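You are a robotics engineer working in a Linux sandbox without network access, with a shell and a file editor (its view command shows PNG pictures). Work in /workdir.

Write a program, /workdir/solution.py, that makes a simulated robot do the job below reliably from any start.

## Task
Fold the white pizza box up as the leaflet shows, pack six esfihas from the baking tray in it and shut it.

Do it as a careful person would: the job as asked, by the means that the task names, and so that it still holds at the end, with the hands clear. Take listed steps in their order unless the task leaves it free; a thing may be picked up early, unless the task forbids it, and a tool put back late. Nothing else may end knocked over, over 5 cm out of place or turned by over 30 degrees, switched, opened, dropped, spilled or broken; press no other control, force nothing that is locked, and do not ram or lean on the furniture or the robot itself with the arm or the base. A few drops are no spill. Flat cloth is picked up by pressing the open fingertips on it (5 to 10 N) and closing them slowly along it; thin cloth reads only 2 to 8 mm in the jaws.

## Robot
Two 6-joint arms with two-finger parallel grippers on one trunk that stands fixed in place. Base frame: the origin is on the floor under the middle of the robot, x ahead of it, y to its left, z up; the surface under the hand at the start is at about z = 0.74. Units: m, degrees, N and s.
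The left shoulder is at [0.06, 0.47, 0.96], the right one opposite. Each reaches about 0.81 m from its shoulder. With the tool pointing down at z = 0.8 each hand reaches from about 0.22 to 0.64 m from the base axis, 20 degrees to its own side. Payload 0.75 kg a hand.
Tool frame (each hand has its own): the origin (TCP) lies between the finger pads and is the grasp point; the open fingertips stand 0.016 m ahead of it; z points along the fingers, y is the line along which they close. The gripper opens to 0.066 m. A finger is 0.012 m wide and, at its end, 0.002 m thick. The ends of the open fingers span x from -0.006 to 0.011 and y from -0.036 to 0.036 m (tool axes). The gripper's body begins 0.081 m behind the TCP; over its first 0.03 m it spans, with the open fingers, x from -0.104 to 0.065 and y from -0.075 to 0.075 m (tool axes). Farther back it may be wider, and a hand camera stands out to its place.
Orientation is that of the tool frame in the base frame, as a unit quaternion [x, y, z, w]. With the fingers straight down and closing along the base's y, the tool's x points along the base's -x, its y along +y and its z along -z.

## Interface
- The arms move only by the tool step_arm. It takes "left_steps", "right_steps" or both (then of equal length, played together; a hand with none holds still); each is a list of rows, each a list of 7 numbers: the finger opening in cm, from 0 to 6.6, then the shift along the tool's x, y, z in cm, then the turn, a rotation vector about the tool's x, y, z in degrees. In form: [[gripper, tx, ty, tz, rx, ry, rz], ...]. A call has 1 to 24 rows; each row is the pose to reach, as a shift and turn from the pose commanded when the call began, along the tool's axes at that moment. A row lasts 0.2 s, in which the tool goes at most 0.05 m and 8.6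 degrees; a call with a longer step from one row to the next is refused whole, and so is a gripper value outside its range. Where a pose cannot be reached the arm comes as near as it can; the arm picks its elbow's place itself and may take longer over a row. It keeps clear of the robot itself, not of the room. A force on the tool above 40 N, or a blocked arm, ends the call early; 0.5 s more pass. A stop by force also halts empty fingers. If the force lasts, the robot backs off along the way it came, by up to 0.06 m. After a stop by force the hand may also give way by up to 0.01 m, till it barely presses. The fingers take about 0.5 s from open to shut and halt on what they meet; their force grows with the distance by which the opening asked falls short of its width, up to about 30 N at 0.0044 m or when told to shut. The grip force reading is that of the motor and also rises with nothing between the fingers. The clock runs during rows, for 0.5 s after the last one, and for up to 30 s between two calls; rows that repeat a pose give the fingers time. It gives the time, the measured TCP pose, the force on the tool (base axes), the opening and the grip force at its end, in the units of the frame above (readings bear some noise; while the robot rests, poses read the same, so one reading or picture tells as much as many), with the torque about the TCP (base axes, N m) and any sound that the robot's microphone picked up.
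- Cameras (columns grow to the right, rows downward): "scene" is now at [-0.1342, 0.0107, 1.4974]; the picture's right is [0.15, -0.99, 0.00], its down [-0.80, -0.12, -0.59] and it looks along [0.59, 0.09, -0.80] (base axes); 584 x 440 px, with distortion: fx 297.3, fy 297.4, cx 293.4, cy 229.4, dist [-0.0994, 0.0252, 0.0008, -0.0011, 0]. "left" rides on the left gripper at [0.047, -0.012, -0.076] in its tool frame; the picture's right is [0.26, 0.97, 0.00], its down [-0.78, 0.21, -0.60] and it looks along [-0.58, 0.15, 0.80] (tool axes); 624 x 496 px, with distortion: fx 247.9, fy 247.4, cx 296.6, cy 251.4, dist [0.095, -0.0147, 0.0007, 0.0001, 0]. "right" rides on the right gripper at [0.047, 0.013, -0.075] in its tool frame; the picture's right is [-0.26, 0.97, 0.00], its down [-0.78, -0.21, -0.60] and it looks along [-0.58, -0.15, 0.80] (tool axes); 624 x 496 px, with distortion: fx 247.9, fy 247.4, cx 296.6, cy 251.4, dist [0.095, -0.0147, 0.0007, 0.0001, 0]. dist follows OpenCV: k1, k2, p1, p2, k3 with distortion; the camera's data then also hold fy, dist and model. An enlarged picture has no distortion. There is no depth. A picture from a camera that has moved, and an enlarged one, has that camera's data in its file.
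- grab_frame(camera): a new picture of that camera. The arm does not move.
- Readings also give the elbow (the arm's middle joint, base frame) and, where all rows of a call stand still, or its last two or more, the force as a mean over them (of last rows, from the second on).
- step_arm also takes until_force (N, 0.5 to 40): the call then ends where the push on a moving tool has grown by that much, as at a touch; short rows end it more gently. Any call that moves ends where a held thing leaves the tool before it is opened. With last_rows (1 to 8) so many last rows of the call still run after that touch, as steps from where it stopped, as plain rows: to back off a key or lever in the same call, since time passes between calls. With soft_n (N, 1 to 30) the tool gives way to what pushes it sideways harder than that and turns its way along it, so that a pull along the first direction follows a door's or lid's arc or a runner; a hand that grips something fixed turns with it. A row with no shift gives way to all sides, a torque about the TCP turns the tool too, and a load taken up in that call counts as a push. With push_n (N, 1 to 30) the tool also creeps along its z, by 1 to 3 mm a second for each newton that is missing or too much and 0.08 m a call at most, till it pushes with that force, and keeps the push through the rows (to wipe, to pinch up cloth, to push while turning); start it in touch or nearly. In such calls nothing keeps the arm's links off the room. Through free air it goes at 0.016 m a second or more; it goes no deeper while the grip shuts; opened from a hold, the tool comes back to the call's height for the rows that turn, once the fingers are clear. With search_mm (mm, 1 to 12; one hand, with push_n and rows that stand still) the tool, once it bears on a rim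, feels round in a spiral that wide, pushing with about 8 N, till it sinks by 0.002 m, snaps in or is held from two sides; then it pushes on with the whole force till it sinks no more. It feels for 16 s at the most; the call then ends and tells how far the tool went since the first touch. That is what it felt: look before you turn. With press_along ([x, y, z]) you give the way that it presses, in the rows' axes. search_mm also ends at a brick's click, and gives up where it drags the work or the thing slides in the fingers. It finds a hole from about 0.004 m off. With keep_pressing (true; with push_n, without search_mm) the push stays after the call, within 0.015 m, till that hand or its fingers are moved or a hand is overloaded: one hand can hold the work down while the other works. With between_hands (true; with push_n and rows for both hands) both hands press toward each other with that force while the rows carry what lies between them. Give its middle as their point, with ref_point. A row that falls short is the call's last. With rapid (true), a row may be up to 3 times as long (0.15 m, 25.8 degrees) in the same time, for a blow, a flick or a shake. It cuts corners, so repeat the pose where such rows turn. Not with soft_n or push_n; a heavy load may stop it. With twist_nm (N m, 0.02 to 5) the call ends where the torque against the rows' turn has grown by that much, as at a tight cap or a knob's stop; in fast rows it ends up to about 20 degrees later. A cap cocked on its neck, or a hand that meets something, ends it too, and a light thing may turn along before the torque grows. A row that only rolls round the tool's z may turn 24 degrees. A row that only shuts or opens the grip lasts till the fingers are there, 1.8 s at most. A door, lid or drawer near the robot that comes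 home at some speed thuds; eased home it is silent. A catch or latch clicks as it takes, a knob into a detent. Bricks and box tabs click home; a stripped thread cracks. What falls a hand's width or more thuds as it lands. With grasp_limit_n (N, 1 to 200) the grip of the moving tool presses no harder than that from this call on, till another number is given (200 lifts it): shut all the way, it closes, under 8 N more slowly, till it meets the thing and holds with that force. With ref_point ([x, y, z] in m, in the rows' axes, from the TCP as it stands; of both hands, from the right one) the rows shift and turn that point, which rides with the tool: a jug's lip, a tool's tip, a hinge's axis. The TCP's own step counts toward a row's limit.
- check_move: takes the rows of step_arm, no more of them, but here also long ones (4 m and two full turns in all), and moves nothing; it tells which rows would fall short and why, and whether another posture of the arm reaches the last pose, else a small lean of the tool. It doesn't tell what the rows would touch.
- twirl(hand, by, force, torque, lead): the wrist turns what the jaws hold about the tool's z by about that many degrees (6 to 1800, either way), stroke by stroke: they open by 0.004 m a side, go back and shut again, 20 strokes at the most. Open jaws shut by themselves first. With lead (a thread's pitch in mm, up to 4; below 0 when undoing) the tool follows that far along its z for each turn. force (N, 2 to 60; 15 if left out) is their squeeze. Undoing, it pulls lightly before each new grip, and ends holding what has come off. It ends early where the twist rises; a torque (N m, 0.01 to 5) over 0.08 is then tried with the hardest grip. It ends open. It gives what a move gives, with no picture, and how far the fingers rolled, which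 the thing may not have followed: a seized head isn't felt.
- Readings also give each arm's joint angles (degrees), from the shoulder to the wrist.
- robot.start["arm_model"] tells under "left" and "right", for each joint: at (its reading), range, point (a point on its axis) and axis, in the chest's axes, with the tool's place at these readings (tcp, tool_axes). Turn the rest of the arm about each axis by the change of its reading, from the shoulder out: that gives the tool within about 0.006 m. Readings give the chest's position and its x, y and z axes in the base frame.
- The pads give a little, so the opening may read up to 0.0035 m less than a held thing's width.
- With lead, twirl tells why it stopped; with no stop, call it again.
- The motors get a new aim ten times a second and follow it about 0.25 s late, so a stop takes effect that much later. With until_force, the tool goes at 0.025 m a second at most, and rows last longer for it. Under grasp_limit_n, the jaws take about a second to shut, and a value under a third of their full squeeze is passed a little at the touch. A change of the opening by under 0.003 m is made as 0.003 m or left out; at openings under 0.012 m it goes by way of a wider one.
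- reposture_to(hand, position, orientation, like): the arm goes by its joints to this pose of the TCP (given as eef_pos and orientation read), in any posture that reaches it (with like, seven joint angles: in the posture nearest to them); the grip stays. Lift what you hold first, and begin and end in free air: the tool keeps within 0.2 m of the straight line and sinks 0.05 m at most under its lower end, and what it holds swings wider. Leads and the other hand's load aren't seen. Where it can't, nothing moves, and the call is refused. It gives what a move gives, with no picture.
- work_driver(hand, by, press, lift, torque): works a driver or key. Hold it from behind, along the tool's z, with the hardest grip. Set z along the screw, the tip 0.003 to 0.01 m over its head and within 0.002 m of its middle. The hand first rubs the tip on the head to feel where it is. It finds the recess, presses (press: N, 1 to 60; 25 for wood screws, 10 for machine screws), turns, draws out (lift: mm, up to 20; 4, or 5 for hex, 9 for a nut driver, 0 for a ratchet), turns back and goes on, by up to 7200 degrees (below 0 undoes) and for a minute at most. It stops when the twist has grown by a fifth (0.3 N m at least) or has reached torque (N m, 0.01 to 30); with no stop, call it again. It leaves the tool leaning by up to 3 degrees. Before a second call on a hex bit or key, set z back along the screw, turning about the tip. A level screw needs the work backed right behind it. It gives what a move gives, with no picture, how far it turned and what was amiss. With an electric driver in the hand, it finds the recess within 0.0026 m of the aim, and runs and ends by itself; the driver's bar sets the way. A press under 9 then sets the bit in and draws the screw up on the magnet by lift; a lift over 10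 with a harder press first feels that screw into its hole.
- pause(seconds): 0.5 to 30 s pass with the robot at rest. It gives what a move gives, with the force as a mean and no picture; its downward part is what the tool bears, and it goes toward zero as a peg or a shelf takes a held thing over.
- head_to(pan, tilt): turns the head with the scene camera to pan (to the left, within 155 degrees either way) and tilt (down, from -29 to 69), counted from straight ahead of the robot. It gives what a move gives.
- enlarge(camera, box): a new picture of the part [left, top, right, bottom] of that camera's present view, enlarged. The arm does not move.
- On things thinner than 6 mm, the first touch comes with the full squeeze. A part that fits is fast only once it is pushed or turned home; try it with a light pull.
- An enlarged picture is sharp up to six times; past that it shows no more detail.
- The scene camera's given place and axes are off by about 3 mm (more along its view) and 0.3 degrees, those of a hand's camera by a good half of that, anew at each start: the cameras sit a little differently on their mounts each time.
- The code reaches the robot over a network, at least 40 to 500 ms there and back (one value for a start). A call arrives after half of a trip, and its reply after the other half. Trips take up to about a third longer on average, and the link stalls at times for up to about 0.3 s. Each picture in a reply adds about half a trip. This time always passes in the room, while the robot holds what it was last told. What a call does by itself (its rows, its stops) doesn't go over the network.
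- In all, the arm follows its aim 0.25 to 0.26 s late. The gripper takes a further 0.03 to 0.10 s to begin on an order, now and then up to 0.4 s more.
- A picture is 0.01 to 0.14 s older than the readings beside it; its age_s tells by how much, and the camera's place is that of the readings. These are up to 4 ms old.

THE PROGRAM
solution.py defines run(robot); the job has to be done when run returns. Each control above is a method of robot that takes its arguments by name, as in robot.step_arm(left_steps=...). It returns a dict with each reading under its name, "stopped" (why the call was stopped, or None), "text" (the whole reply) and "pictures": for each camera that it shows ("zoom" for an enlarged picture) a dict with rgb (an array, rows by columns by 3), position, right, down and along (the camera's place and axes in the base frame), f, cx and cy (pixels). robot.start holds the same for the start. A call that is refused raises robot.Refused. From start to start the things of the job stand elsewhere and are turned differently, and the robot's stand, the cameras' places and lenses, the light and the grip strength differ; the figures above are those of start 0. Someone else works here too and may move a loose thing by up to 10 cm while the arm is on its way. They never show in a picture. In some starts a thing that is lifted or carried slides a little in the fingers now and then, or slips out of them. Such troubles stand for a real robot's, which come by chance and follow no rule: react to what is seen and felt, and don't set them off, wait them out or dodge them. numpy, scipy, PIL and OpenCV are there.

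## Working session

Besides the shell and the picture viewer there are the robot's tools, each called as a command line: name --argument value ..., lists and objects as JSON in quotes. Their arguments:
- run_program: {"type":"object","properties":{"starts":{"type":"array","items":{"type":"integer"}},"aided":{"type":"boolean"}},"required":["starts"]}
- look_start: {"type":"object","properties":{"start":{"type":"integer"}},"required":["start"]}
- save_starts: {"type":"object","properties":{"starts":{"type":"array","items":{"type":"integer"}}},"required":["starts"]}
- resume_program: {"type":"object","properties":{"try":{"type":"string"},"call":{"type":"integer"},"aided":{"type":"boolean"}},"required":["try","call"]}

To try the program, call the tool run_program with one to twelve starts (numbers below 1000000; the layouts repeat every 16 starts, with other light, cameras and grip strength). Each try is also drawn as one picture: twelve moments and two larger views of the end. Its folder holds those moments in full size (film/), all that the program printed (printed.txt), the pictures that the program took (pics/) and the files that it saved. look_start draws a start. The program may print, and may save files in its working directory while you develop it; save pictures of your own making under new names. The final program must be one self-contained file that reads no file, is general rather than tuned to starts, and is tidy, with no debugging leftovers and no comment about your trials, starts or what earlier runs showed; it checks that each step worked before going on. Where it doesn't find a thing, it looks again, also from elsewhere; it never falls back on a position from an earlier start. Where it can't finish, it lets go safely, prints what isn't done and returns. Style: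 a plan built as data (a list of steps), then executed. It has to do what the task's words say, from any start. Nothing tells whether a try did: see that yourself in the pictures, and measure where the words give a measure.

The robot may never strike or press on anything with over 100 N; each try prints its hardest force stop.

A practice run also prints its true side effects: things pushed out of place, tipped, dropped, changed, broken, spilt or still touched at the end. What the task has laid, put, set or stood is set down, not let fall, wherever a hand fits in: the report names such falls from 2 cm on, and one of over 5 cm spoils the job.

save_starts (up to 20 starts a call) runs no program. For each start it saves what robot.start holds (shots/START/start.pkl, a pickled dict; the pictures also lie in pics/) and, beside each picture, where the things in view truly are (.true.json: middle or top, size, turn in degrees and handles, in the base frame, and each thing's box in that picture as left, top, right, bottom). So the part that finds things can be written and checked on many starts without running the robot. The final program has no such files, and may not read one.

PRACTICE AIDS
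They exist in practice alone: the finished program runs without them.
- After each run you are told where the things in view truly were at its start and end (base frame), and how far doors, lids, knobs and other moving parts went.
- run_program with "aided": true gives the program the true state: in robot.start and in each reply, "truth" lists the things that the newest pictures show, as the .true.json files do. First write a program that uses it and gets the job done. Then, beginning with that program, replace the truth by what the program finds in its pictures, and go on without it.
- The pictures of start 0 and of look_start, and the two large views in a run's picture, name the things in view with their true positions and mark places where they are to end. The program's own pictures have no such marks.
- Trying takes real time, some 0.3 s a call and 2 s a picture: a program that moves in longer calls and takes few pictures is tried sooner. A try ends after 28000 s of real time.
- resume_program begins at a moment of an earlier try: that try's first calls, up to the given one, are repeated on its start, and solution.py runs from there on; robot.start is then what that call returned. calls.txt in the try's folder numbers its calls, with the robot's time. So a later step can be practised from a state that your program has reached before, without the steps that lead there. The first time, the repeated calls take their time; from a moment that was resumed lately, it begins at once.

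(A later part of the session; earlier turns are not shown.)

```bash
cd /workdir/src; cat g_fold.py
```

```text
# ---------------------------------------------------------------- folding

INSIDE, OUTSIDE = -1, 1  # the finger toward the box's middle, and the one beyond the crease
RAISED = 14  # the least angle at which a finger gets a hold on a flap
SPOTS = 0, 35, -35, 70, -70  # along a side
LENGTH = {'side': SIDE, 'front ear': 54.7, 'back ear': 49.8, 'wing': WING, 'flap': 34.5}


def length_of(name):
    return next(length for part, length in LENGTH.items() if name.endswith(part))


def sprung_back(angle):
    """Where a crease comes to rest after being bent that far."""
    return 0.6 * (angle - 13.5)


class Crease:
    """The upright plane across a crease, at one spot along it.

    In it s runs outward from the crease and z up from the table. The hand leans
    inward by a positive angle; sign tells which of its fingers is the outside one.
    """

    def __init__(self, cell, name, along, sign):
        self.cell, self.name, self.sign = cell, name, sign
        self.out = np.array([*PANELS[name].out, 0.0])
        self.spot = np.where(self.out, [*PANELS[name].hinge, 0], [along, along, 0])

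    def at(self, s, z, lean, gap, finger=0, grip=None):
        """The pose with one fingertip, or the point between the two, at (s, z)."""
        out, (cos, sin) = self.cell.box.axes @ self.out, cs(lean)
        across = out * cos + UP * sin
        point = self.cell.box.to_world(self.spot) + out * s + UP * z - finger * across * gap / 2
        return Pose(point, frame(out * sin - UP * cos, across * self.sign), gap if grip is None else grip)

    def astride(self, angle, radius, grip=0):
        """The pose with the fingers along a flap that stands at this angle."""
        return self.at(*radius * cs(angle) + (0, CARD / 2), angle - 90, grip)

    def arc(self, start, end, radius):
        return [self.astride(angle, radius) for angle in steps(start, end, 7)]

    def tip(self, finger):
        """Where a fingertip is now."""
        arm, box = self.cell.left, self.cell.box
        point, axes, _ = arm.pose()
        point = box.to_box(point + finger * self.sign * axes[:, 1] * arm.width / 2) - self.spot
        return point @ self.out, point[2]

    def touch(self, pose, push):
        """Come down on the table or the card, and count heights from what is felt."""
        self.spot[2] += self.cell.left.touch(pose, push)

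    def edge(self, name=None):
        """Where the underside of a flap's free edge is."""
        name, box = name or self.name, self.cell.box
        panel, index = PANELS[name], NAMES.index(name)
        reach = INNER if name == 'inner wall' else length_of(name)
        point = np.where(self.out, [*panel.hinge, 0], [*self.spot[:2], 0]) + self.out * reach
        R, t = box.frames()[:2]
        point = box.to_box(R[index] @ point + t[index]) - self.spot
        return np.array([point @ self.out, point[2]])

    def fork(self, edge, lean, depth):
        """Poses that bring the outside finger under a raised edge and the other over it, and how deep."""
        cos, sin = cs(-lean)
        depth = min(depth, (edge[1] - 2) / cos)
        s, z = edge - depth * np.array([sin, cos])
        gap = np.clip((edge[1] - z + 11) / sin, 28, 62)
        way = (edge[0] + 16, edge[1] + 40), (edge[0] + 14, z + 6), (edge[0] + 4, z), (s, z)
        return [self.at(*point, lean, gap, OUTSIDE) for point in way], depth


def creases(cell, name, spots):
    return [Crease(cell, name, along, sign) for along in spots for sign in (1, -1)]


def ear_creases(cell, ear):
    return creases(cell, ear, [PANELS[ear].hinge[0]])


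def slide_in(arm, way):
    """Follow the poses of a fork, slowly where it is close."""
    arm.path(way[1:2])
    arm.settle()
    arm.path(way[2:], step=6)


def pry_poses(crease, edge, top):
    return ([crease.at(edge + 7, z, -7, OPEN, OUTSIDE) for z in (60, 0)]
            + [crease.at(edge - OPEN, 3, lean, 58, INSIDE) for lean in steps(0, top, 8)])


def pry(cell, options, outcome, edge, press, squeeze, leans, bump=0, short=9, movable=True):
    """Lift a lying flap: squeeze its edge toward a fingertip pressed on the card behind it, and lean inward."""
    arm = cell.left
    crease = cell.begin(options, lambda c: pry_poses(c, edge, leans[-1]), [outcome], movable)
    arm.path([crease.at(edge + 7, 20, -7, OPEN, OUTSIDE)])
    crease.touch(crease.at(edge + 7, 0, -7, OPEN, OUTSIDE), 1)
    arm.path([crease.at(edge - bump, 0, -7, OPEN, OUTSIDE)], 2, step=4)
    arm.path([crease.at(crease.tip(OUTSIDE)[0], 0, -1.5, OPEN, OUTSIDE)], press)
    anchor = crease.tip(INSIDE)[0]
    arm.fingers(OPEN - short - 3, grasp_limit_n=squeeze)
    for lean in leans:
        press = arm.press_on([crease.at(anchor, 3, lean, arm.width - 1, INSIDE, arm.width - short)], press, swing=4)
        if arm.read('gripper_force') < 1:
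            break
    anchor, gap = crease.tip(INSIDE)[0], arm.width
    arm.goal = crease.at(anchor, 3, lean, gap, INSIDE)
    arm.path([arm.goal, crease.at(anchor, 3, lean - 10, min(OPEN, gap + 15), INSIDE)], 5, grasp_limit_n=200)
    arm.path([crease.at(anchor - 2, 12, lean - 15, OPEN, INSIDE), crease.at(anchor - 2, 60, lean / 3, OPEN, INSIDE)])


def lift_ear(cell, ear, **options):
    edge = length_of(ear) * cs(cell.box[ear])[0]
    pry(cell, ear_creases(cell, ear), {ear: 22}, edge, 16, 4, (18, 34), bump=3, **options)


def lever_side(cell, side):
    """Start a side's crease: raise one of its ears, then pry by that ear's edge."""
    ears = {-138: side.replace('side', 'front ear'), 135: side.replace('side', 'back ear')}
    first = bool(max(cell.box['near side'], cell.box['far side']) < 60)

    def room_at(spot, places):
        # Until one side stands the box is hard to move, so the place must also suit the next moves.
        pairs = zip(creases(cell, side, [spot]), creases(cell, side, [spot / 2]))
        return cell.room_for([pry_poses(crease, 40, 36) + first * ([later.astride(70, 70, 40)] + later.arc(65, 140, 7))
                              for crease, later in pairs], places)

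    def effort(spot):
        here, ear = room_at(spot, cell.here())[0], ears[spot]
        lifting = cell.room_for([pry_poses(c, length_of(ear), 34) for c in ear_creases(cell, ear)], cell.here())[0]
        moving = 0 if here > 1 else 2 - min(1, room_at(spot, cell.free_places()).max())
        return moving + (cell.box[ear] <= RAISED) * (1 + 1.5 * (lifting < 1))

    spot = min(ears, key=effort)
    if cell.box[ears[spot]] <= RAISED:
        return lift_ear(cell, ears[spot])
    cell.require(lambda places: room_at(spot, places))
    pry(cell, creases(cell, side, [spot]), {side: 20}, 40, 20, 12, (12, 24, 36), bump=1, movable=False)


def pry_side(cell, side):
    edge = cs(cell.box[side]) @ (SIDE, CARD / 2)
    pry(cell, creases(cell, side, SPOTS), {side: 40}, edge, 20, 10, (12, 24, 36, 46), short=7)


def release(arm, crease, start, angle, radius):
    """Bring a pinched flap back to where it will stay, open and draw out."""
    arm.path(crease.arc(start, angle, radius), 3, swing=8)
    arm.path([crease.astride(angle, radius, 16)])
    arm.path([crease.astride(angle, 65, 16)])


def bite_side(cell, side):
    """Take a half raised side between the fingers and turn it well past upright."""
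    arm, (cos, sin) = cell.left, cs(cell.box[side])
    inner = np.array([8 * cos - 1.5 * sin, 1.5 + 8 * sin + 1.5 * cos])
    edge = np.array([SIDE * cos + 1.5 * sin, 1.5 + SIDE * sin - 1.5 * cos])
    across, back = cs(-20), cs(70)
    gap, depth = (edge - inner) @ across, (edge - inner) @ back
    middle = inner + across * gap / 2

    def entry(crease):
        return [crease.at(*middle + back * rise, -20, gap + slack)
                for rise, slack in ((depth + 30, 18), (depth + 8, 18), (0, 12), (0, 0))]

    crease = cell.begin(creases(cell, side, SPOTS), lambda c: entry(c) + c.arc(70, 140, 7), [{side: 73}])
    slide_in(arm, entry(crease))
    arm.path([crease.astride(70, SIDE - depth)], 5, step=3)
    arm.path(crease.arc(70, 140, 7), 8, swing=8)
    release(arm, crease, 140, 78, 7)


def draw_over(cell, name, spots, anchor, top):
    """Bend a standing flap almost flat: one fingertip stands on the card inside, the other draws the flap over."""
    arm, start, length = cell.left, cell.box[name], length_of(name)
    foot, reach, leans, gaps = np.array([-anchor, 3.0]), length - 12, [], []
    for angle in np.r_[start, steps(start, top, 6)]:
        along = cs(angle)
        root = 1.5 * along[::-1] * [1, -1] + (0, 1.5) - foot
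        if angle <= 135:
            lean = min(45, 0.95 * (angle - start))
            gap = (root + length * along) @ cs(lean)
            reach = min(length - 10, (gap * cs(lean) - root) @ along)
        else:
            lean, gap = min(45, bearing(root + reach * along)), np.linalg.norm(root + reach * along)
            reach -= 0.8
        leans.append(lean)
        gaps.append(min(OPEN, gap))

    def stroke(crease):
        return [crease.at(*foot, lean, gap, INSIDE, gap - 4) for lean, gap in zip(leans, gaps)]

    outcome = {name: sprung_back(top - 6), **{ear: -3 for ear in NAMES if PANELS[ear].parent == name}}
    crease = cell.begin(creases(cell, name, spots), lambda c: [c.at(-anchor, 75, 0, OPEN, INSIDE)] + stroke(c), [outcome])
    arm.path([crease.at(-anchor, 15, 0, OPEN, INSIDE)])
    crease.touch(crease.at(*foot, 0, OPEN, INSIDE), 2)
    arm.path([crease.at(*foot, 0, OPEN, INSIDE)], 18)
    push = arm.press_on(stroke(crease), 18, swing=8)
    s, gaps = crease.tip(INSIDE)[0], np.linspace(arm.width + 4, OPEN, 8)
    arm.path([crease.at(s, 3, lean, gap, INSIDE) for lean, gap in zip((30, 35, 35, 30, 22, 14, 6, 0), gaps)],
             0.6 * push, swing=8)
    arm.path([crease.at(s + 4, 15, 0, OPEN, INSIDE), crease.at(s + 4, 60, 0, OPEN, INSIDE)])


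def roll_ear(cell, ear, top, radius, height, rest):
    """Pinch an ear of a standing side from above and roll it inward."""
    arm, panel, start = cell.left, PANELS[ear], cell.box[ear]
    across = np.array([np.sign(panel.hinge[0]), 0, 0])

    def at(crease, angle, height, grip):
        box, (cos, sin) = cell.box, cs(min(87, max(80, cell.box[panel.parent]) + angle / 4))
        upright, inward = across * cos + UP * sin, UP * cos - across * sin
        cos, sin = cs(angle)
        point = across * SIDE_U + crease.out * EAR_V + upright * height + (crease.out * cos + inward * sin) * radius
        return Pose(box.to_world(point + UP * CARD / 2),
                    box.axes @ frame(-upright, (inward * cos - crease.out * sin) * crease.sign), grip)

    def arc(crease, first, last):
        return [at(crease, angle, height, 0) for angle in steps(first, last, 10)]

    crease = cell.begin(creases(cell, ear, [across[0] * 80]), lambda c: [at(c, start, 70, 32)] + arc(c, start, top),
                        [{ear: sprung_back(top - 6)}])
    arm.path([at(crease, start, height, 32)])
    arm.fingers(0)
    arm.path(arc(crease, start, top), 10, swing=8)
    arm.path(arc(crease, top, rest), 5, swing=8)
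    arm.path([at(crease, rest, height, 16)])
    arm.path([at(crease, rest, 68, 16)])


def rock(cell, wall, top):
    """Start a lying wall's crease: pinch a folded ear and rock the box up on that wall."""
    arm = cell.left

    def at(crease, angle, grip=0, height=11):
        cos, sin = cs(angle)
        return crease.at(height * sin - 3.5 * cos, 1.5 + height * cos + 3.5 * sin, -angle, grip)

    def arc(crease, start, end):
        return [at(crease, angle) for angle in steps(start, end, 8)]

    crease = cell.begin(creases(cell, wall, (-76, 76)), lambda c: [c.at(0, 72, 0, 30)] + arc(c, 0, top),
                        [{wall: sprung_back(top - 10)}], rises=True)
    arm.path([crease.at(0, 17, 0, 30)])
    arm.path([at(crease, 0, 0, 15)])
    arm.path([at(crease, 0)], 8)
    arm.path(arc(crease, 0, top), 8)
    arm.path(arc(crease, top, 0), 3)
    arm.path([at(crease, 0, 20, 14)])
    arm.path([crease.at(0, 75, 0, 20)])


def bend_tab(cell, name, spots, top, rest):
    """Fork a flap of the hovering lid, pinch it and turn it up."""
    arm = cell.left

    def poses(crease):
        way, depth = crease.fork(crease.edge(), -36, 26)
        return way + crease.arc(54, top, length_of(name) - depth)

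    crease = cell.begin(creases(cell, name, spots), poses, [{name: sprung_back(top - 5)}])
    way, depth = crease.fork(crease.edge(), -36, 26)
    radius = length_of(name) - depth
    slide_in(arm, way)
    arm.path([crease.astride(54, radius)], 2, step=4)
    arm.path(crease.arc(54, top, radius), 5, swing=8)
    release(arm, crease, top, rest, radius)


# ---------------------------------------------------------------- the double front wall

STRIP = 'front wall', 'wall top', 'inner wall'


def strip_at(*angles):
    return dict(zip(STRIP, angles))


# A wall top that lies on the ears holds the sides upright.
UPRIGHT = {name: 89 for name in NAMES if name.endswith(('side', 'front ear'))}
CAUGHT, LOCKED = {**UPRIGHT, **strip_at(90, 75, 104)}, {**UPRIGHT, **strip_at(89, 89, 90)}
SPRUNG = [strip_at(50, 50, 61), strip_at(48, 50, 15), strip_at(48, 7, 47)]


def slopes(box):
    """The angles of the strip's three panels to the table."""
    return np.cumsum([box[name] for name in STRIP])


def on_strip(crease, angles, radius, grip=0):
    """The pose with the fingers along the inner wall, that far from its crease, for these slopes of the strip."""
    point = cs(np.array(angles, float)) @ (FRONT, TOP, radius) + (0, CARD / 2)
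    return crease.at(*point, angles[2] - 90, grip)


def raise_strip(cell):
    """Fork the strip's raised edge and swing the whole strip up by it."""
    arm = cell.left

    def swing(crease):
        return [on_strip(crease, (t - 28, t - 14, t), 16) for t in np.linspace(50, 105, 9)]

    crease = cell.begin(creases(cell, 'front wall', [0]), lambda c: c.fork(c.edge('inner wall'), -48, 23)[0] + swing(c),
                        [strip_at(20, 10, 10)])
    slide_in(arm, crease.fork(crease.edge('inner wall'), -48, 23)[0])
    arm.path([on_strip(crease, (20, 31, 42), 16)], step=4)
    arm.path(swing(crease), swing=8)
    arm.path([on_strip(crease, (0.8 * t - 4, 0.9 * t - 2, t), 16) for t in np.linspace(95, 42, 8)], swing=8)
    arm.path([on_strip(crease, (30, 36, 42), 16, 22)])
    arm.path([on_strip(crease, (30, 36, 42), 60, 22)])


def raise_wall(cell):
    """Slide the fingers down the strip to the front wall and turn that past upright."""
    arm, back = cell.left, cs(42)
    deep = FRONT * cs(cell.box['front wall']) + (0, CARD / 2) - back * (FRONT - 28) + 3 * cs(-48)

    def entry(crease):
        return [crease.at(*deep + back * rise, -48, gap) for rise, gap in ((95, 30), (70, 30), (30, 22), (0, 18))]

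    crease = cell.begin(creases(cell, 'front wall', [0]), lambda c: entry(c) + c.arc(42, 103, 28), [{'front wall': 49}])
    slide_in(arm, entry(crease))
    arm.path([crease.astride(42, 28)], 3, step=4)
    arm.path(crease.arc(42, 103, 28), 5, swing=8)
    arm.path(crease.arc(103, 62, 28), 2, swing=8)
    arm.path([crease.astride(62, 28, 16)])
    arm.path([crease.astride(60, 72, 18), crease.astride(60, 105, 18)])


def fold_strip(cell):
    """Fold the strip over the ears and clamp it till the tabs catch; a strip that is curled needs no rolling."""
    start = slopes(cell.box)
    if start[2] < 145:
        return roll_strip(cell, start)
    crease = cell.begin(creases(cell, 'front wall', [0]), lambda c: [curling(c, start)[0].above(45)] + curling(c, start)
                        + [c.at(-24, 4, 8, 30, INSIDE)], [CAUGHT] + SPRUNG)
    cell.left.path([curling(crease, start)[0].above(6)])
    clamp_strip(cell, crease, start)


def rolling(crease, start, radius, end):
    """Poses that roll the pinched strip to this slope; a wall top not yet creased bends once the wall is upright."""
    wall, poses = min(92, 144 - start[2] + start[0]), []
    for share in np.linspace(0, 1, 16):
        raised, slope = min(1, share / (0.9 if radius > 0 else 0.6)), start[2] + share * (end - start[2])
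        top = slope - (start[2] - start[1] + 8 * raised) * (radius > 0)
        poses.append(on_strip(crease, (start[0] + raised * (wall - start[0]), top, slope), radius))
    return poses


def pinch_and_roll(cell, start, radius, end, outcomes, later=lambda crease: []):
    arm = cell.left
    crease = cell.begin(creases(cell, 'front wall', [0]),
                        lambda c: [on_strip(c, start, 65, 24)] + rolling(c, start, radius, end) + later(c), outcomes)
    roll = rolling(crease, start, radius, end)
    arm.path([roll[0]._replace(grip=18), roll[0]])
    arm.path(roll[1:10], 3, swing=8)
    arm.path(roll[10:], 7, swing=8)
    return crease


def crease_top(cell):
    """Start the wall top's crease: the pinching fingers reach past the inner wall's crease and keep that straight."""
    rest, radius = np.array([50, 80, 80]), -TOP / 2
    crease = pinch_and_roll(cell, slopes(cell.box), radius, 156, [strip_at(50, 28, 0)])
    cell.left.path([on_strip(crease, angles, radius) for angles in np.linspace((90, 146, 146), rest, 8)], 2, swing=8)
    cell.left.path([on_strip(crease, rest, radius, 18)])
    cell.left.path([on_strip(crease, rest, 65, 18)])


def roll_strip(cell, start):
    """Roll the inner wall over by a pinch, and get one finger to each side of the double wall."""
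    arm = cell.left
    crease = pinch_and_roll(cell, start, 18, 160, [CAUGHT] + SPRUNG,
                            lambda c: [c.at(-29, 46, -25, 44, INSIDE), c.at(-24, 4, 8, 30, INSIDE)])
    # The upper finger holds the inner wall down while the other comes out from under it and takes its place.
    s, z = crease.tip(OUTSIDE)
    way = (s, z - 1, 70, 8), (0.7 * s - 7, z - 3, 62, 18), (0.3 * s - 17, 47, 48, 28), (-24, 45, 30, 32)
    arm.path([crease.at(*pose, OUTSIDE) for pose in way], 10, step=4, swing=7)
    arm.path([crease.at(-24, 45, -24, 32, OUTSIDE)], 10, swing=7)
    expect(crease.tip(OUTSIDE)[1] < 54, 'the inner wall does not go down')
    arm.path([crease.at(-24, 45, -24, 2, OUTSIDE)], 10)
    arm.path([crease.at(-26, 46, 25, 2, INSIDE)], 8, swing=7)
    arm.path([crease.at(-26, 46, 25, gap, INSIDE) for gap in range(8, 51, 6)], 8)
    arm.path([crease.at(-26, 46, -22, 50, INSIDE)], 8, swing=7)
    clamp_strip(cell, crease, np.array([86, 174, 188]))


def curling(crease, start):
    """Poses that curl the strip on from these slopes: one fingertip on the inner wall, the other behind the wall."""
    poses = []
    for share in np.linspace(0, 1, 7):
        wall, top, inner = start + np.minimum(1, share / np.array([0.7, 0.7, 1])) * ((90, 182, 220) - start)
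        pressing = cs(np.array([wall, top, inner, inner - 90])) @ (FRONT, TOP, 21, 1.5) + (0, CARD / 2)
        span = cs(np.array([wall, wall - 90])) @ (32, 2.5 + 4 * (share == 0)) + (0, CARD / 2) - pressing
        lean = max(-45, bearing(span))
        poses.append(crease.at(*pressing, lean, span[0] / cs(lean)[0], INSIDE))
    return poses


def clamp_strip(cell, crease, start):
    """Push the inner wall down with a fingertip, squeeze it to the front wall and lower its tabs into their slots."""
    arm, lean = cell.left, 12
    arm.path(curling(crease, start), 7, step=4)
    arm.path([crease.at(-25, 18, lean / 2, 28, INSIDE), crease.at(-23, 9, lean, 27, INSIDE, 24.5)], 7, step=4)
    if crease.tip(INSIDE)[1] > 13:
        arm.path([arm.goal], 14)
    # The leaning fingers lift the inner wall as they close, so that its tabs ride over the base.
    z = max(6, crease.tip(INSIDE)[1])
    arm.goal = crease.at(-23, z, lean, 27, INSIDE)
    arm.path([crease.at(-16, z, lean, 19.5, INSIDE, 15), crease.at(-8.5, z, lean, 12, INSIDE, 0)], step=2)
    arm.fingers(0)
    if arm.width < 15:
        for squeeze in (12, 8, 5, 3):
            arm.path([crease.at(-8.5, z - 4, lean, 12, INSIDE, 0)], 3 + 0.4 * arm.read('gripper_force'),
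                     grasp_limit_n=squeeze)
    arm.fingers(30)
    arm.path([crease.at(-5, z + 4, 0, OPEN)], grasp_limit_n=200)
    arm.path([arm.goal.above(85)])


def press_strip(cell):
    """Press the wall top with both fingertips until the tabs click home."""
    arm = cell.left

    def at(crease, z):
        return Pose(cell.box.to_world((0, -101, z)), frame(-UP, cell.box.axes[:, 0] * crease.sign), 40)

    crease = cell.begin(creases(cell, 'front wall', [0]), lambda c: [at(c, 95), at(c, 44)], [CAUGHT] + SPRUNG)
    arm.path([at(crease, 57)])
    arm.settle()
    for push, z in ((3, 47), (7, 46), (13, 45)):
        arm.path([at(crease, z)], push)
    arm.path([at(crease, 99)])
    if cell.clicks >= 2:
        cell.box, cell.outcomes, cell.locked = cell.box.bent(LOCKED), [], True
```

```bash
cd /workdir/src; cat i_pack.py z_debug.py t7.py t0.py mk.sh t4.sh; cat /tmp/ed.py
```

```text
# ---------------------------------------------------------------- packing and shutting

SLOTS = np.array([(32, 63), (-44, 63), (44, 3), (-32, 3), (32, -57), (-44, -57)], float)  # from the lid's end
STEEPEST = 28  # the tilt beyond which the hand's camera would meet a wall
SHUT, AJAR = {'back wall': 87, 'lid': 93, 'flap': 86}, {'back wall': 49, 'lid': 48}
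CARRYING = {'right': PLANAR, 'left': BENT}

Carry = namedtuple('Carry', 'arm source target tilt')


def outside_by(box, points):
    """How far points lie outside the box's walls."""
    return (abs(box.to_box(points)[..., :2]) - (SIDE_U, EAR_V)).max(-1)


def round_esfiha(arm, point, tilt, height, grip=None):
    """The pose with the pads over an esfiha at this point, and the fingertips that high above the table."""
    box, point = arm.cell.box, np.r_[point[:2], TABLE + height + 4 * cs(tilt)[1]]
    azimuth = bearing(point - arm.error[6:9] - SHOULDER[arm.side])
    if arm.side == 'left':
        # In the box there is room for the fingers only beside the rows.
        azimuth += (box.place[2] - 80 - azimuth) * np.interp(outside_by(box, point), (0, 60), (1, 0))
    axes = about(2, azimuth) @ about(1, 180 - tilt)
    return Pose(point + 8 * axes[:, 2] * [1, 1, 0], axes, grip)


def carrying(arm, source, target, tilt):
    """Poses between two points, low over the tray and the base and higher over the walls."""
    points = np.linspace(source, target, int(np.linalg.norm(target - source) / 20) + 2)
    heights = np.interp(abs(outside_by(arm.cell.box, points)), (50, 80), (60, 36))
    return [round_esfiha(arm, point, tilt, height) for point, height in zip(points, heights)]


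def plan_carry(arm, source, target):
    """The carry between these points with the least tilt of the hand, if the arm reaches both."""
    for tilt in range(4, STEEPEST + 1, 4):
        poses = ([round_esfiha(arm, source, tilt, height) for height in (75, 0)] + carrying(arm, source, target, tilt)
                 + [round_esfiha(arm, target, tilt, 0)])
        if arm.margin(*stack(poses), CARRYING[arm.side]) > (0 if tilt == STEEPEST else 4):
            return Carry(arm, source, target, tilt)


def on_wall_top(cell, tilt):
    """The pose with the lower corner of the right hand's shut fingertips on the front wall."""
    pose = cell.right.slanted(cell.box.to_world((0, -104, 46)), tilt)
    return pose._replace(point=pose.point - 5.5 * pose.axes[:, 0])


def behind_lid(box, back, lid, distance=None, off=3):
    """The pose with both fingertips on the lid's outside, or that far off it, for these angles of its creases.

    Toward the end they slide away from the hinge and so drag the back wall upright: else the wings land on the ears.
    """
    along, (cos, sin) = cs(back + lid), cs(np.interp(back + lid, (90, 180), (50, 41)))
    distance = distance or np.interp(back + lid, (90, 122, 158, 166), (185, 55, 92, 101))
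    v, z = (WALL_V, CARD / 2) + BACK * cs(back) + distance * along + off * along[::-1] * [1, -1]
    return Pose(box.to_world((0, v, max(z, 8))), box.axes @ frame((0, -sin, -cos), np.array([1.0, 0, 0])), 50)


def lid_sweep(box):
    """Poses that get under the lid's end, swing it up and bring it down till the flap is over the front wall."""
    back, lid = min(87, box['back wall'] - 3), min(48, box['lid'])
    entry = [behind_lid(box, back, lid, distance, 14) for distance in (235, 192)]
    return ([entry[0].above(100)] + entry
            + [behind_lid(box, angle, lid, off=np.interp(angle, (10, 36), (12, 3))) for angle in steps(back, 90, 11)]
            + [behind_lid(box, 90, angle) for angle in steps(lid, 68, 9)])


def station_room(cell, places, slots):
    """The room at these places for shutting the box, and for the right hand to reach these slots."""
    poses = ([on_wall_top(cell, 35).above(60), on_wall_top(cell, 48), on_wall_top(cell, 27)]
             + [round_esfiha(cell.right, cell.box.to_world((*slot, 0)), STEEPEST, 0) for slot in slots])
    skew = abs(bearing(places[:, :2] - SHOULDER['right'][:2]) - 90 - places[:, 2])
    return np.min([cell.margins(cell.right, poses, PLANAR, places), cell.room.for_box(cell.box, places, rises=True),
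                   cell.room_for([lid_sweep(cell.box) + [behind_lid(cell.box, 90, 90)]], places), (30 - skew) / 2], 0)


def require_station(cell):
    """Have the box where it can be shut, and where the right hand reaches as many slots as the tray allows."""
    places = cell.free_places()
    first = next((k for k in (0, 2, 4, 5) if station_room(cell, places, SLOTS[k:]).max() > 3), len(SLOTS))
    cell.require(lambda places: station_room(cell, places, SLOTS[first:]))


def measure_right(cell):
    require_station(cell)
    cell.left.park()
    cell.measure(cell.right, 6)
    cell.right.measured = True


def slot_of(esfiha):
    """The number of the slot in which an esfiha lies, clear of the others; -1 if there is none."""
    distances = np.linalg.norm(SLOTS - esfiha, axis=1)
    return distances.argmin() if distances.min() < 16 and np.sort(distances)[1] > 50 else -1


def holds(count):
    """A test for that many esfihas in their slots; all six may also lie elsewhere, apart and off the walls."""
    def test(cell):
        spread = (len(cell.packed) == len(SLOTS) and abs(np.array(cell.packed) - (0, 4)).max() < 70
                  and not cKDTree(cell.packed).query_pairs(46))
        return spread or sum(slot_of(esfiha) >= 0 for esfiha in cell.packed) >= count
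    return test


def carries(cell):
    """The carries that would help, best first.

    The slots are filled from the lid's end. For one beyond its reach, the right hand passes an
    esfiha to the left by way of a nearer slot or of a free spot on the tray.
    """
    def world(point):
        return cell.box.to_world((*point, 14))

    def can(arm, point):
        return plan_carry(arm, point, point)

    for number, slot in enumerate(SLOTS):
        blocking = [e for e in cell.packed if np.linalg.norm(e - slot) <= 50]
        astray = [e for e in blocking or cell.packed if slot_of(e) < 0]
        if len(blocking) > len(astray) or len(blocking) > 1:
            continue
        passed = [e for e in cell.packed if slot_of(e) > number and not can(cell.right, world(slot))]
        sources = list(map(world, astray + passed)) + sorted(cell.outside, key=lambda e: -e[1])
        for arm, source in product((cell.right, cell.left), sources[:1] if blocking else sources):
            yield plan_carry(arm, source, world(slot))
    for spot, source in product(cell.vacated, cell.outside):
        if can(cell.left, spot) and min(np.linalg.norm(e - spot) for e in cell.outside) > 65:
            yield plan_carry(cell.right, source, spot)


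def come_down(arm, pose, depth):
    """Lower the fingers, or what they hold, lightly on the surface under this pose."""
    arm.path([pose.above(25)])
    arm.settle()
    arm.path([pose.above(10)], step=5)
    expect(arm.pose().point[2] < pose.point[2] + 15, 'something is in the way')
    arm.path([pose.above(-depth)], step=4)


def pick_up(arm, source, tilt):
    """Close the fingers gently round an esfiha; returns where it lies and how high the fingertips are."""
    arm.go(round_esfiha(arm, source, tilt, 75, OPEN), CARRYING[arm.side])
    arm.path([round_esfiha(arm, source, tilt, 36)])
    seen = [e for e in find_esfihas(arm.view(), source, 70) if np.linalg.norm(e - source) < 25]
    expect(seen, 'the esfiha has moved')
    pose = round_esfiha(arm, seen[0], tilt, 4)
    come_down(arm, pose, 3)
    arm.path([pose.above(arm.pose().point[2] - pose.point[2])])
    arm.fingers(0, grasp_limit_n=3.5)
    expect(42 < arm.width < 58, 'the esfiha is not in the fingers')
    return seen[0], 4 + arm.pose().point[2] - pose.point[2]


def set_down(arm, point, tilt, height):
    come_down(arm, round_esfiha(arm, point, tilt, height), 3)
    arm.fingers(arm.width + 9)
    arm.path([arm.goal.above(70)])


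def pack_esfiha(cell):
    """Carry one esfiha and set it down; if something is amiss on the way, put it back."""
    carry = next(filter(None, carries(cell)), None)
    if not carry:
        require_station(cell)
    expect(carry, 'no esfiha is seen within reach')
    arm, source, target, tilt = carry
    source, height = pick_up(arm, source, tilt)
    slot, boxed = cell.box.to_box(target), outside_by(cell.box, target) < 0
    try:
        arm.path(carrying(arm, source, target, tilt), step=25)
        expect(arm.width > 35, 'the esfiha has slipped out')
        expect(not boxed or cell.confirm(arm, 0.18), 'the box has moved')
        set_down(arm, cell.box.to_world(slot) if boxed else target, tilt, height)
    except Retry:
        if arm.width > 35:
            arm.path([pose.above(20) for pose in carrying(arm, arm.pose().point, source, tilt)], step=25)
            set_down(arm, source, tilt, height)
        raise
    if cell.room.at(cell.room.tray, source) < -20:
        cell.vacated.append(source)


def hold_front(cell):
    """Press the right fingertips on the front wall; returns their pose for the flap to slide down on."""
    right = cell.right
    right.go(on_wall_top(cell, 35).above(60), PLANAR)
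    expect(cell.confirm(right, 0.25), 'the box has moved')
    right.fingers(0)
    pose, upright = on_wall_top(cell, 48), on_wall_top(cell, 27)
    right.touch(pose, 2)
    right.bear(cell.box.axes[:, 1] - 10 * UP)
    miss = right.pose().point - pose.point
    expect(abs(miss @ cell.box.axes[:, 1]) < 4 and -8 < miss[2] < 3, 'the right hand has missed the wall top')
    return upright._replace(point=upright.point + miss)


def guide_flap(cell, upright):
    """Swing the lid over, bend the flap in with the right fingers' edge, and let it slide down that into the box."""
    left, right, inward = cell.left, cell.right, cell.box.axes[:, 1]

    def is_down():
        return left.pose().point[2] < TABLE + 64

    left.path(lid_sweep(cell.box), step=15)
    right.path([upright], 2 * inward - 12 * UP)
    expect(right.pose().point[2] > upright.point[2] - 7, 'the right hand has slipped off the wall top')
    for angle in (71, 74, 78, 83):
        left.path([behind_lid(cell.box, 90, angle)], -2 * (inward + UP), step=6)
        if np.linalg.norm(left.read('force')) > 27:
            break
    if not is_down():
        # The flap stands on the wall top: push it off.
        right.bear(0)
        right.move(right.goal.point + 3 * UP)
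        right.move(right.goal.point + 10 * inward, 4 * inward, step=3)
    expect(is_down(), 'the flap does not go in')


def shut_lid(cell):
    """The left hand swings the lid shut and presses it home; the right holds the box and guides the flap."""
    left, right = cell.left, cell.right
    cell.require(lambda places: station_room(cell, places, []))
    left.go(lid_sweep(cell.box)[0], cell.choose([cell.box], lid_sweep)[1])
    upright = hold_front(cell)
    box, inward, cell.outcomes = cell.box, cell.box.axes[:, 1], [SHUT, AJAR]
    try:
        guide_flap(cell, upright)
        last = [([behind_lid(box, 90, 90)], 7), ([behind_lid(box, 90, 90).above(100)], 0)]
    except Retry as reason:
        print('again:', reason)
        left.path([behind_lid(box, 90, 52)])
        last = [(lid_sweep(box.bent(AJAR))[-3::-1], 0)]
    right.move(right.pose().point + 12 * UP - 14 * inward)
    right.move(right.goal.point + 25 * UP - 110 * inward, step=30)
    for poses, push in last:
        left.path(poses, push)


# ================= debug harness (not part of the final program)
import pickle, time, os, glob, traceback, sys, builtins
np.set_printoptions(suppress=True, precision=1, linewidth=200)
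CFG = dict(stop=None, cheat=True, only_survey=False)
exec(open('/workdir/src/cfg.py').read())
LOG = open('log.txt', 'w', buffering=1)
def log(*a): builtins.print(*a, file=LOG)
print = log
AB = {n: ''.join(w[0] for w in n.split()) for n in NAMES}; AB.update({'far wing': 'fW', 'near wing': 'nW'})
def fmt(v, n=0): return ' '.join('%.*f' % (n, x) for x in v)
TRUE = {'angles': {}, 'place': None, 'tilt': 0, 'fresh': set(), 'es': []}
OFF = np.zeros(3)
def read_truth(reply):
    TRUE['fresh'] = set(); es = []
    for t in reply.get('truth') or []:
        n = t['name'].replace('white pizza box', '').strip().replace('left', 'near').replace('right', 'far').replace('lid wing', 'wing').replace('lid flap', 'flap')
        if n == '': TRUE['place'] = np.array([t['centre'][0] * 1000, t['centre'][1] * 1000, t['yaw']]) + OFF; TRUE['tilt'] = t.get('tilt', 0); TRUE['fresh'].add('base')
        elif n in NAMES and 'now' in t: TRUE['angles'][n] = t['now']; TRUE['fresh'].add(n)
        elif n == 'esfiha': es.append(np.array(t['centre']) * 1000 + OFF * [1, 1, 0])
    if es: TRUE['es'] = es
class Spy:
    def __init__(s, robot): s.r = robot; s.start = robot.start; s.Refused = robot.Refused; s.n = 0; s.cell = None; s.last = {}; s.pics = 0; s.reply = robot.start; read_truth(robot.start)
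    def __getattr__(s, name):
        def f(**k):
            r = getattr(s.r, name)(**k); s.n += 1; read_truth(r); c = s.cell
            if name in ('grab_frame', 'enlarge'): s.pics += 1; s.pic = r['pictures'][k['camera'] if name == 'grab_frame' else 'zoom']; return r
            s.reply = r
            ch = ' '.join('%s=%.0f' % (AB[n], a) for n, a in TRUE['angles'].items() if abs(a - s.last.get(n, 0)) > 1.2)
            s.last.update({n: a for n, a in TRUE['angles'].items() if abs(a - s.last.get(n, 0)) > 1.2})
            if name == 'step_arm' and c and c.box:
                h = 'left' if 'left_steps' in k else 'right'; arm = getattr(c, h); c.reply = r; p = arm.pose().point
                b = Box(TRUE['place']) if TRUE['place'] is not None else c.box
                who = [x.name for x in traceback.extract_stack()[:-1] if x.name not in ('send', 'call', 'path', 'move', 'press_on')][-1]
                ex = [l for l in r['text'].split('\n') if not l.startswith(('clock', 'left_', 'right_', 'chest', 'head', 'stops so far', 'left joints allow', 'right joints allow'))]
                if who != 'swing_to' or ex or ch: log('   %d %s %s @ %s e %s F %s g %.1f %.0fN %s box %s %s %s' % (s.n, who, h[0], fmt(b.to_box(p)), fmt((p - arm.goal.point) @ b.axes), fmt(r[h + '_force']), arm.width, r[h + '_gripper_force'], ch, fmt(b.place), TRUE['tilt'] or '', str(ex)[:130] if ex else ''))
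            elif r.get('stopped') or ch: log('   %d %s %s %s' % (s.n, name, r.get('stopped') or '', ch))
            return r
        return f
def true_box(box):
    b = box.bent(TRUE['angles']) if TRUE['angles'] else box.copy()
    if TRUE['place'] is not None and 'base' in TRUE['fresh']: b.place = np.where(abs(b.place - TRUE['place']) > [4, 4, 1.5], TRUE['place'], b.place)
    return b
SEEN = []
def compare(cell, tag, prior, outcomes):
    expected = {n for o in outcomes for n in o}
    spy, b = cell.robot, cell.box
    bad = {n: (b[n], TRUE['angles'][n]) for n in TRUE['fresh'] if n != 'base' and abs(b[n] - TRUE['angles'][n]) > (2 if n in ('lid', 'back wall') else 3.5)}
    d = b.place - TRUE['place'] if 'base' in TRUE['fresh'] else np.zeros(3)
    log(' %s %d pic %d t %.0f place %s d %s' % (tag, spy.n, spy.pics, spy.reply['clock'], fmt(b.place), fmt(d, 1)), ' '.join('%s=%.0f' % (AB[n], b[n]) for n in NAMES if n in expected), 'BAD ' + ' '.join('%s %.0f/%.0f' % (AB[n], *v) for n, v in bad.items()) if bad else '')
    SEEN.append(dict(tag=tag, n=spy.n, pic=spy.pics, joints=cell.left.joints(), error=cell.left.error.copy(), prior=(prior.place, prior.angles), outcomes=outcomes, est=(b.place.copy(), b.angles.copy()), true=(TRUE['place'], dict(TRUE['angles']), set(TRUE['fresh']))))
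    if CFG['cheat']:
        for n, v in bad.items():
            if abs(v[0] - v[1]) > 6: b[n] = v[1]
def wrap(cls, name):
    old = getattr(cls, name)
    def deco(f): setattr(cls, name, lambda *a, **k: f(old, *a, **k))
    return deco
@wrap(Cell, 'look')
def _(old, cell):
    prior, outcomes = cell.box.copy(), cell.outcomes
    old(cell); compare(cell, 'LOOK', prior, outcomes); save(cell)
@wrap(Cell, 'take_stock')
def _(old, cell):
    old(cell); pickle.dump((cell.robot.pic, cell.box.place, cell.box.angles), open('zoom%d.pkl' % cell.robot.n, 'wb')); save(cell)
    log(' STOCK', cell.robot.n, np.round(cell.packed).astype(int).tolist(), len(cell.outside), 'true', [np.round(cell.box.to_box(e)).astype(int).tolist() for e in TRUE['es'] if outside_by(cell.box, e) < 20])
@wrap(Cell, 'check_lid')
def _(old, cell):
    prior, outcomes = cell.box.copy(), cell.outcomes
    old(cell); pickle.dump((cell.robot.pic, prior.place, prior.angles, TRUE), open('lid%d.pkl' % cell.robot.n, 'wb')); compare(cell, 'LID', prior, outcomes); save(cell)
def save(cell):
    if TRUE['place'] is not None:
        st = dict(off=OFF, place=cell.box.place, angles=cell.box.angles, el=cell.left.error, er=cell.right.error, stage=STATE.get('stage', 0), room_file=STATE['room'], extra={k: v for k, v in cell.__dict__.items() if k in ('packed', 'outside', 'vacated', 'clicks', 'locked')}, mr=cell.right.measured, title=PLAN[STATE.get('stage', 0)].title)
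        pickle.dump(st, open('/workdir/state2/%.2f_%.4f.pkl' % (cell.robot.reply['clock'], cell.robot.reply['left_eef_pos'][0]), 'wb'))
@wrap(Cell, 'approach')
def _(old, cell, crease, hover, posture, outcomes):
    prior = cell.box.copy(); old(cell, crease, hover, posture, outcomes); compare(cell, 'hover %s %s %+d %+d' % (AB[crease.name], fmt(crease.spot[:2]), crease.sign, posture), prior, [])
@wrap(Cell, 'confirm')
def _(old, cell, arm, *a):
    prior = cell.box.copy(); ok = old(cell, arm, *a)
    if not ok or arm.side == 'right' or cell.right.measured: compare(cell, 'confirm %s %s' % (arm.side, ok), prior, [])
    return ok
@wrap(Cell, 'overview')
def _(old, cell):
    v = old(cell); pickle.dump(cell.robot.pic, open('overview%d.pkl' % cell.robot.n, 'wb')); return v
@wrap(Cell, 'measure')
def _(old, cell, arm, count):
    vs = old(cell, arm, count); log('MEASURED', arm.side, arm.error, 'box', cell.box.place, TRUE['place'])
    if arm.side == 'left' and TRUE['place'] is not None: OFF[:] += cell.box.place - TRUE['place']; TRUE['place'] = cell.box.place.copy()
    STATE['room'] = '/workdir/state2/room_%d.bin' % (abs(hash(cell.box.place.tobytes())) % 10 ** 9); pickle.dump(cell.room.__dict__, open(STATE['room'], 'wb'))
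    return vs
PLAN = [st._replace(look=getattr(Cell, st.look.__name__)) for st in PLAN]
STATE = {}; T0 = time.time()
VIEWS = []
@wrap(Arm, 'view')
def _(old, arm):
    v = old(arm); b = arm.cell.box
    VIEWS.append(dict(pic=arm.cell.robot.pics, n=arm.cell.robot.n, side=arm.side, joints=v.joints, error=arm.error.copy(), place=b.place.copy(), angles=b.angles.copy(), true=(TRUE['place'], dict(TRUE['angles']), set(TRUE['fresh']), list(TRUE['es'])))); return v
_attempt, _work, _move_box, _Cell = attempt, work, move_box, Cell
def attempt(cell, step):
    log('STEP', step.move.__name__, *step.arguments[:1], 'call', cell.robot.n, 'real %.0f' % (time.time() - T0))
    if CFG['stop'] and CFG['stop'] in step.move.__name__ + ' ' + str(step.arguments[:1]): raise SystemExit
    return _attempt(cell, step)
def move_box(cell, *a): log(' MOVE'); return _move_box(cell, *a)
_pick_up = pick_up
def pick_up(arm, source, tilt): log(' PICK', arm.side, fmt(arm.cell.box.to_box(source)), tilt); return _pick_up(arm, source, tilt)
def work(cell, stage): STATE['stage'] = PLAN.index(stage); return _work(cell, stage)
def resume(spy):
    r = spy.start; f = min(glob.glob('/workdir/state2/*.pkl'), key=lambda f: abs(np.array(f[16:-4].split('_'), float) - [r['clock'], r['left_eef_pos'][0]]) @ [1, 100])
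    st = pickle.load(open(f, 'rb')); OFF[:] = st['off']; read_truth(r); cell = spy.cell = _Cell(spy); cell.room.__dict__ = pickle.load(open(st['room_file'], 'rb')); STATE['room'] = st['room_file']
    cell.left.error, cell.right.error, cell.left.measured, cell.right.measured = st['el'], st['er'], True, st.get('mr', False); cell.box = true_box(Box(st['place'], st['angles'])); cell.__dict__.update(st['extra'])
    for arm in (cell.left, cell.right): arm.goal = arm.pose()
    log('RESUMED', f, r['clock'], cell.box.place, cell.box.angles)
    if 'resume' in CFG: return CFG['resume'](cell)
    for stage in PLAN[st['stage'] + ('title' not in st):]:
        if not work(cell, stage): log('GAVE UP', stage.title); break
_run = run
def run(robot):
    global Cell
    spy, t0, end = Spy(robot), time.time(), 'done'
    def Cell(r): spy.cell = _Cell(r); return spy.cell
    try:
        if robot.start['clock'] > 0: resume(spy)
        elif CFG['only_survey']: Cell(spy).survey()
        else: _run(spy)
    except SystemExit: end = 'stopped'
    except Exception as e: log(traceback.format_exc()); end = repr(e)[:150]
    pickle.dump(SEEN, open('seen.pkl', 'wb')); pickle.dump(VIEWS, open('views.pkl', 'wb')); b = spy.cell.box
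    builtins.print(end, 'calls', spy.n, 'real %.0f' % (time.time() - t0), ' '.join('%s=%.0f' % (AB[n], a) for n, a in (TRUE['angles'].items() or zip(NAMES, b.angles)) if abs(a) > 3))
    if not CFG.get('keep_view'): robot.head_to(pan=150, tilt=-25); robot.grab_frame(camera='scene')
exec(open('/workdir/src/t2.py').read())
def rundir(r): return sorted(glob.glob('/workdir/runs/%s*'%r))[0]
def pics(r): return [f for f in sorted(glob.glob(rundir(r)+'/pics/*.png'),key=lambda f:int(f.split('/')[-1].split('_')[0])) if '/000_' not in f][(1 if open(rundir(r)+'/log.txt').read(7)=='RESUMED' else 0):]
CELL=Cell(Robot(0))
def get_view(r,rec,error=None):
    v=View(load(pics(r)[rec['pic']-1])); v.joints=rec['joints']; arm=getattr(CELL,rec.get('side','left')); arm.error=(rec['error'] if error is None else error).copy(); v.eye,v.axes=arm.camera(v,arm.error); return v
def views(r): return pickle.load(open(rundir(r)+'/views.pkl','rb'))
def seen(r): return pickle.load(open(rundir(r)+'/seen.pkl','rb'))
AB = {n: ''.join(w[0] for w in n.split()) for n in NAMES}; AB.update({'far wing': 'fW', 'near wing': 'nW'})
def tbox(rec):
    b=Box(rec['est'][0],rec['est'][1]).bent(rec['true'][1]); b.place=rec['true'][0].copy(); return b
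def errs(b,rec,tol=3.5):
    return ' '.join('%s %.0f/%.0f'%(AB[n],b[n],rec['true'][1][n]) for n in NAMES if n in rec['true'][2] and n!='base' and abs(b[n]-rec['true'][1][n])>(2 if n in('lid','back wall') else tol))
def show(items,path='/tmp/a.png',c=4,truth=True):
    ims=[]
    for r,pic in items:
        rec=[x for x in seen(r) if x['pic']==pic][-1]; v=get_view(r,rec); b=Box(*rec['est']); t=refine([v],tbox(rec),np.full(len(NAMES),.01),(5,3,2))
        for box,tag in ((b,'est'),(t,'true'))[:1+truth]:
            im=draw(v,box); cv2.putText(im,'%s %d %s %.2f %s'%(r[4:],pic,tag,agreement([v],box),errs(box,rec)),(5,18),0,.55,(255,255,0),2); ims.append(im)
    montage(ims,c,path)
def relook(r,only=None,verbose=True):
    V={x['pic']:x for x in views(r)}; out=[]; last=0
    for rec in seen(r):
        ps=[p for p in range(rec['pic']-1,rec['pic']+1) if p>last and p in V][-(2 if rec['outcomes'] else 1):]; last=rec['pic']
        if rec['tag']!='LOOK' or not ps or only and rec['pic'] not in only: continue
        vs=[get_view(r,V[p]) for p in ps]; t=time.time(); b=locate(vs,Box(*rec['prior']),rec['outcomes'])
        e=errs(b,rec) if b else 'NONE'
        if verbose and (e or only): print(r,ps,list(rec['outcomes'][:1] and rec['outcomes'][0])[:1],'%.1fs'%(time.time()-t),b and '%.2f'%agreement(vs,b),b and b.place-rec['true'][0],b and [round(b[n]) for n in LONG],e)
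        out.append((rec,b,vs))
    return out
import sys,glob,json,time,pickle
for f in sorted(glob.glob('/workdir/src/[a-r]_*.py')): exec(compile(open(f).read(),f,'exec'))
from PIL import Image
np.set_printoptions(suppress=True,precision=1,linewidth=200)
def load(path):
    p=json.load(open(path.replace('.png','.json'))); p['rgb']=np.array(Image.open(path).convert('RGB')); return p
def draw(view,box,k=1):
    im=cv2.resize(np.clip(view.rgb*220,0,255).astype(np.uint8),None,fx=k,fy=k,interpolation=cv2.INTER_CUBIC); e=expected_edges(view,box); _,st,hid=edge_evidence(view,e,1.5)
    for p,s,h in zip(e.pixels,st.max(1),hid): cv2.circle(im,tuple(np.round(((p+.5)*k-.5)*16).astype(int)),14,(0,255,0) if s>0.12 else (0,80,255) if h else (255,0,0),-1,cv2.LINE_AA,4)
    return im
def montage(ims,c,path='/tmp/a.png'):
    h=max(i.shape[0] for i in ims); w=max(i.shape[1] for i in ims); W=np.zeros((h*-(-len(ims)//c),w*c,3),np.uint8)
    for i,m in enumerate(ims): W[i//c*h:i//c*h+m.shape[0],i%c*w:i%c*w+m.shape[1]]=m
    Image.fromarray(W).save(path)
def truth0(n): return json.load(open('/workdir/shots/%d/pics/000_scene.true.json'%n))
#!/bin/bash
# mk.sh [extra files]: builds solution.py from the parts, plus extras (debug)
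cd /workdir/src; cat [a-r]_*.py "$@" > ../solution.py; python -c "compile(open('../solution.py').read(),'s','exec')"
cd /workdir/src; a=("$@"); h=$(( (${#a[@]}+1)/2 )); OMP_NUM_THREADS=1 python t4.py "${a[@]:0:h}" > /tmp/o1 2>&1 & OMP_NUM_THREADS=1 python t4.py "${a[@]:h}" > /tmp/o2 2>&1; wait; cat /tmp/o1 /tmp/o2 | uniq -c | sed -E 's/( ->\([^)]*\))\1+/\1*/g' | cut -c5-620
def sub(f,a,b):
    s=open(f).read(); assert s.count(a)==1,(f,a,s.count(a)); open(f,'w').write(s.replace(a,b))
def between(f,a,b,new):
    s=open(f).read(); i=s.index(a); j=s.index(b,i) if b else len(s); open(f,'w').write(s[:i]+new+s[j:])
```

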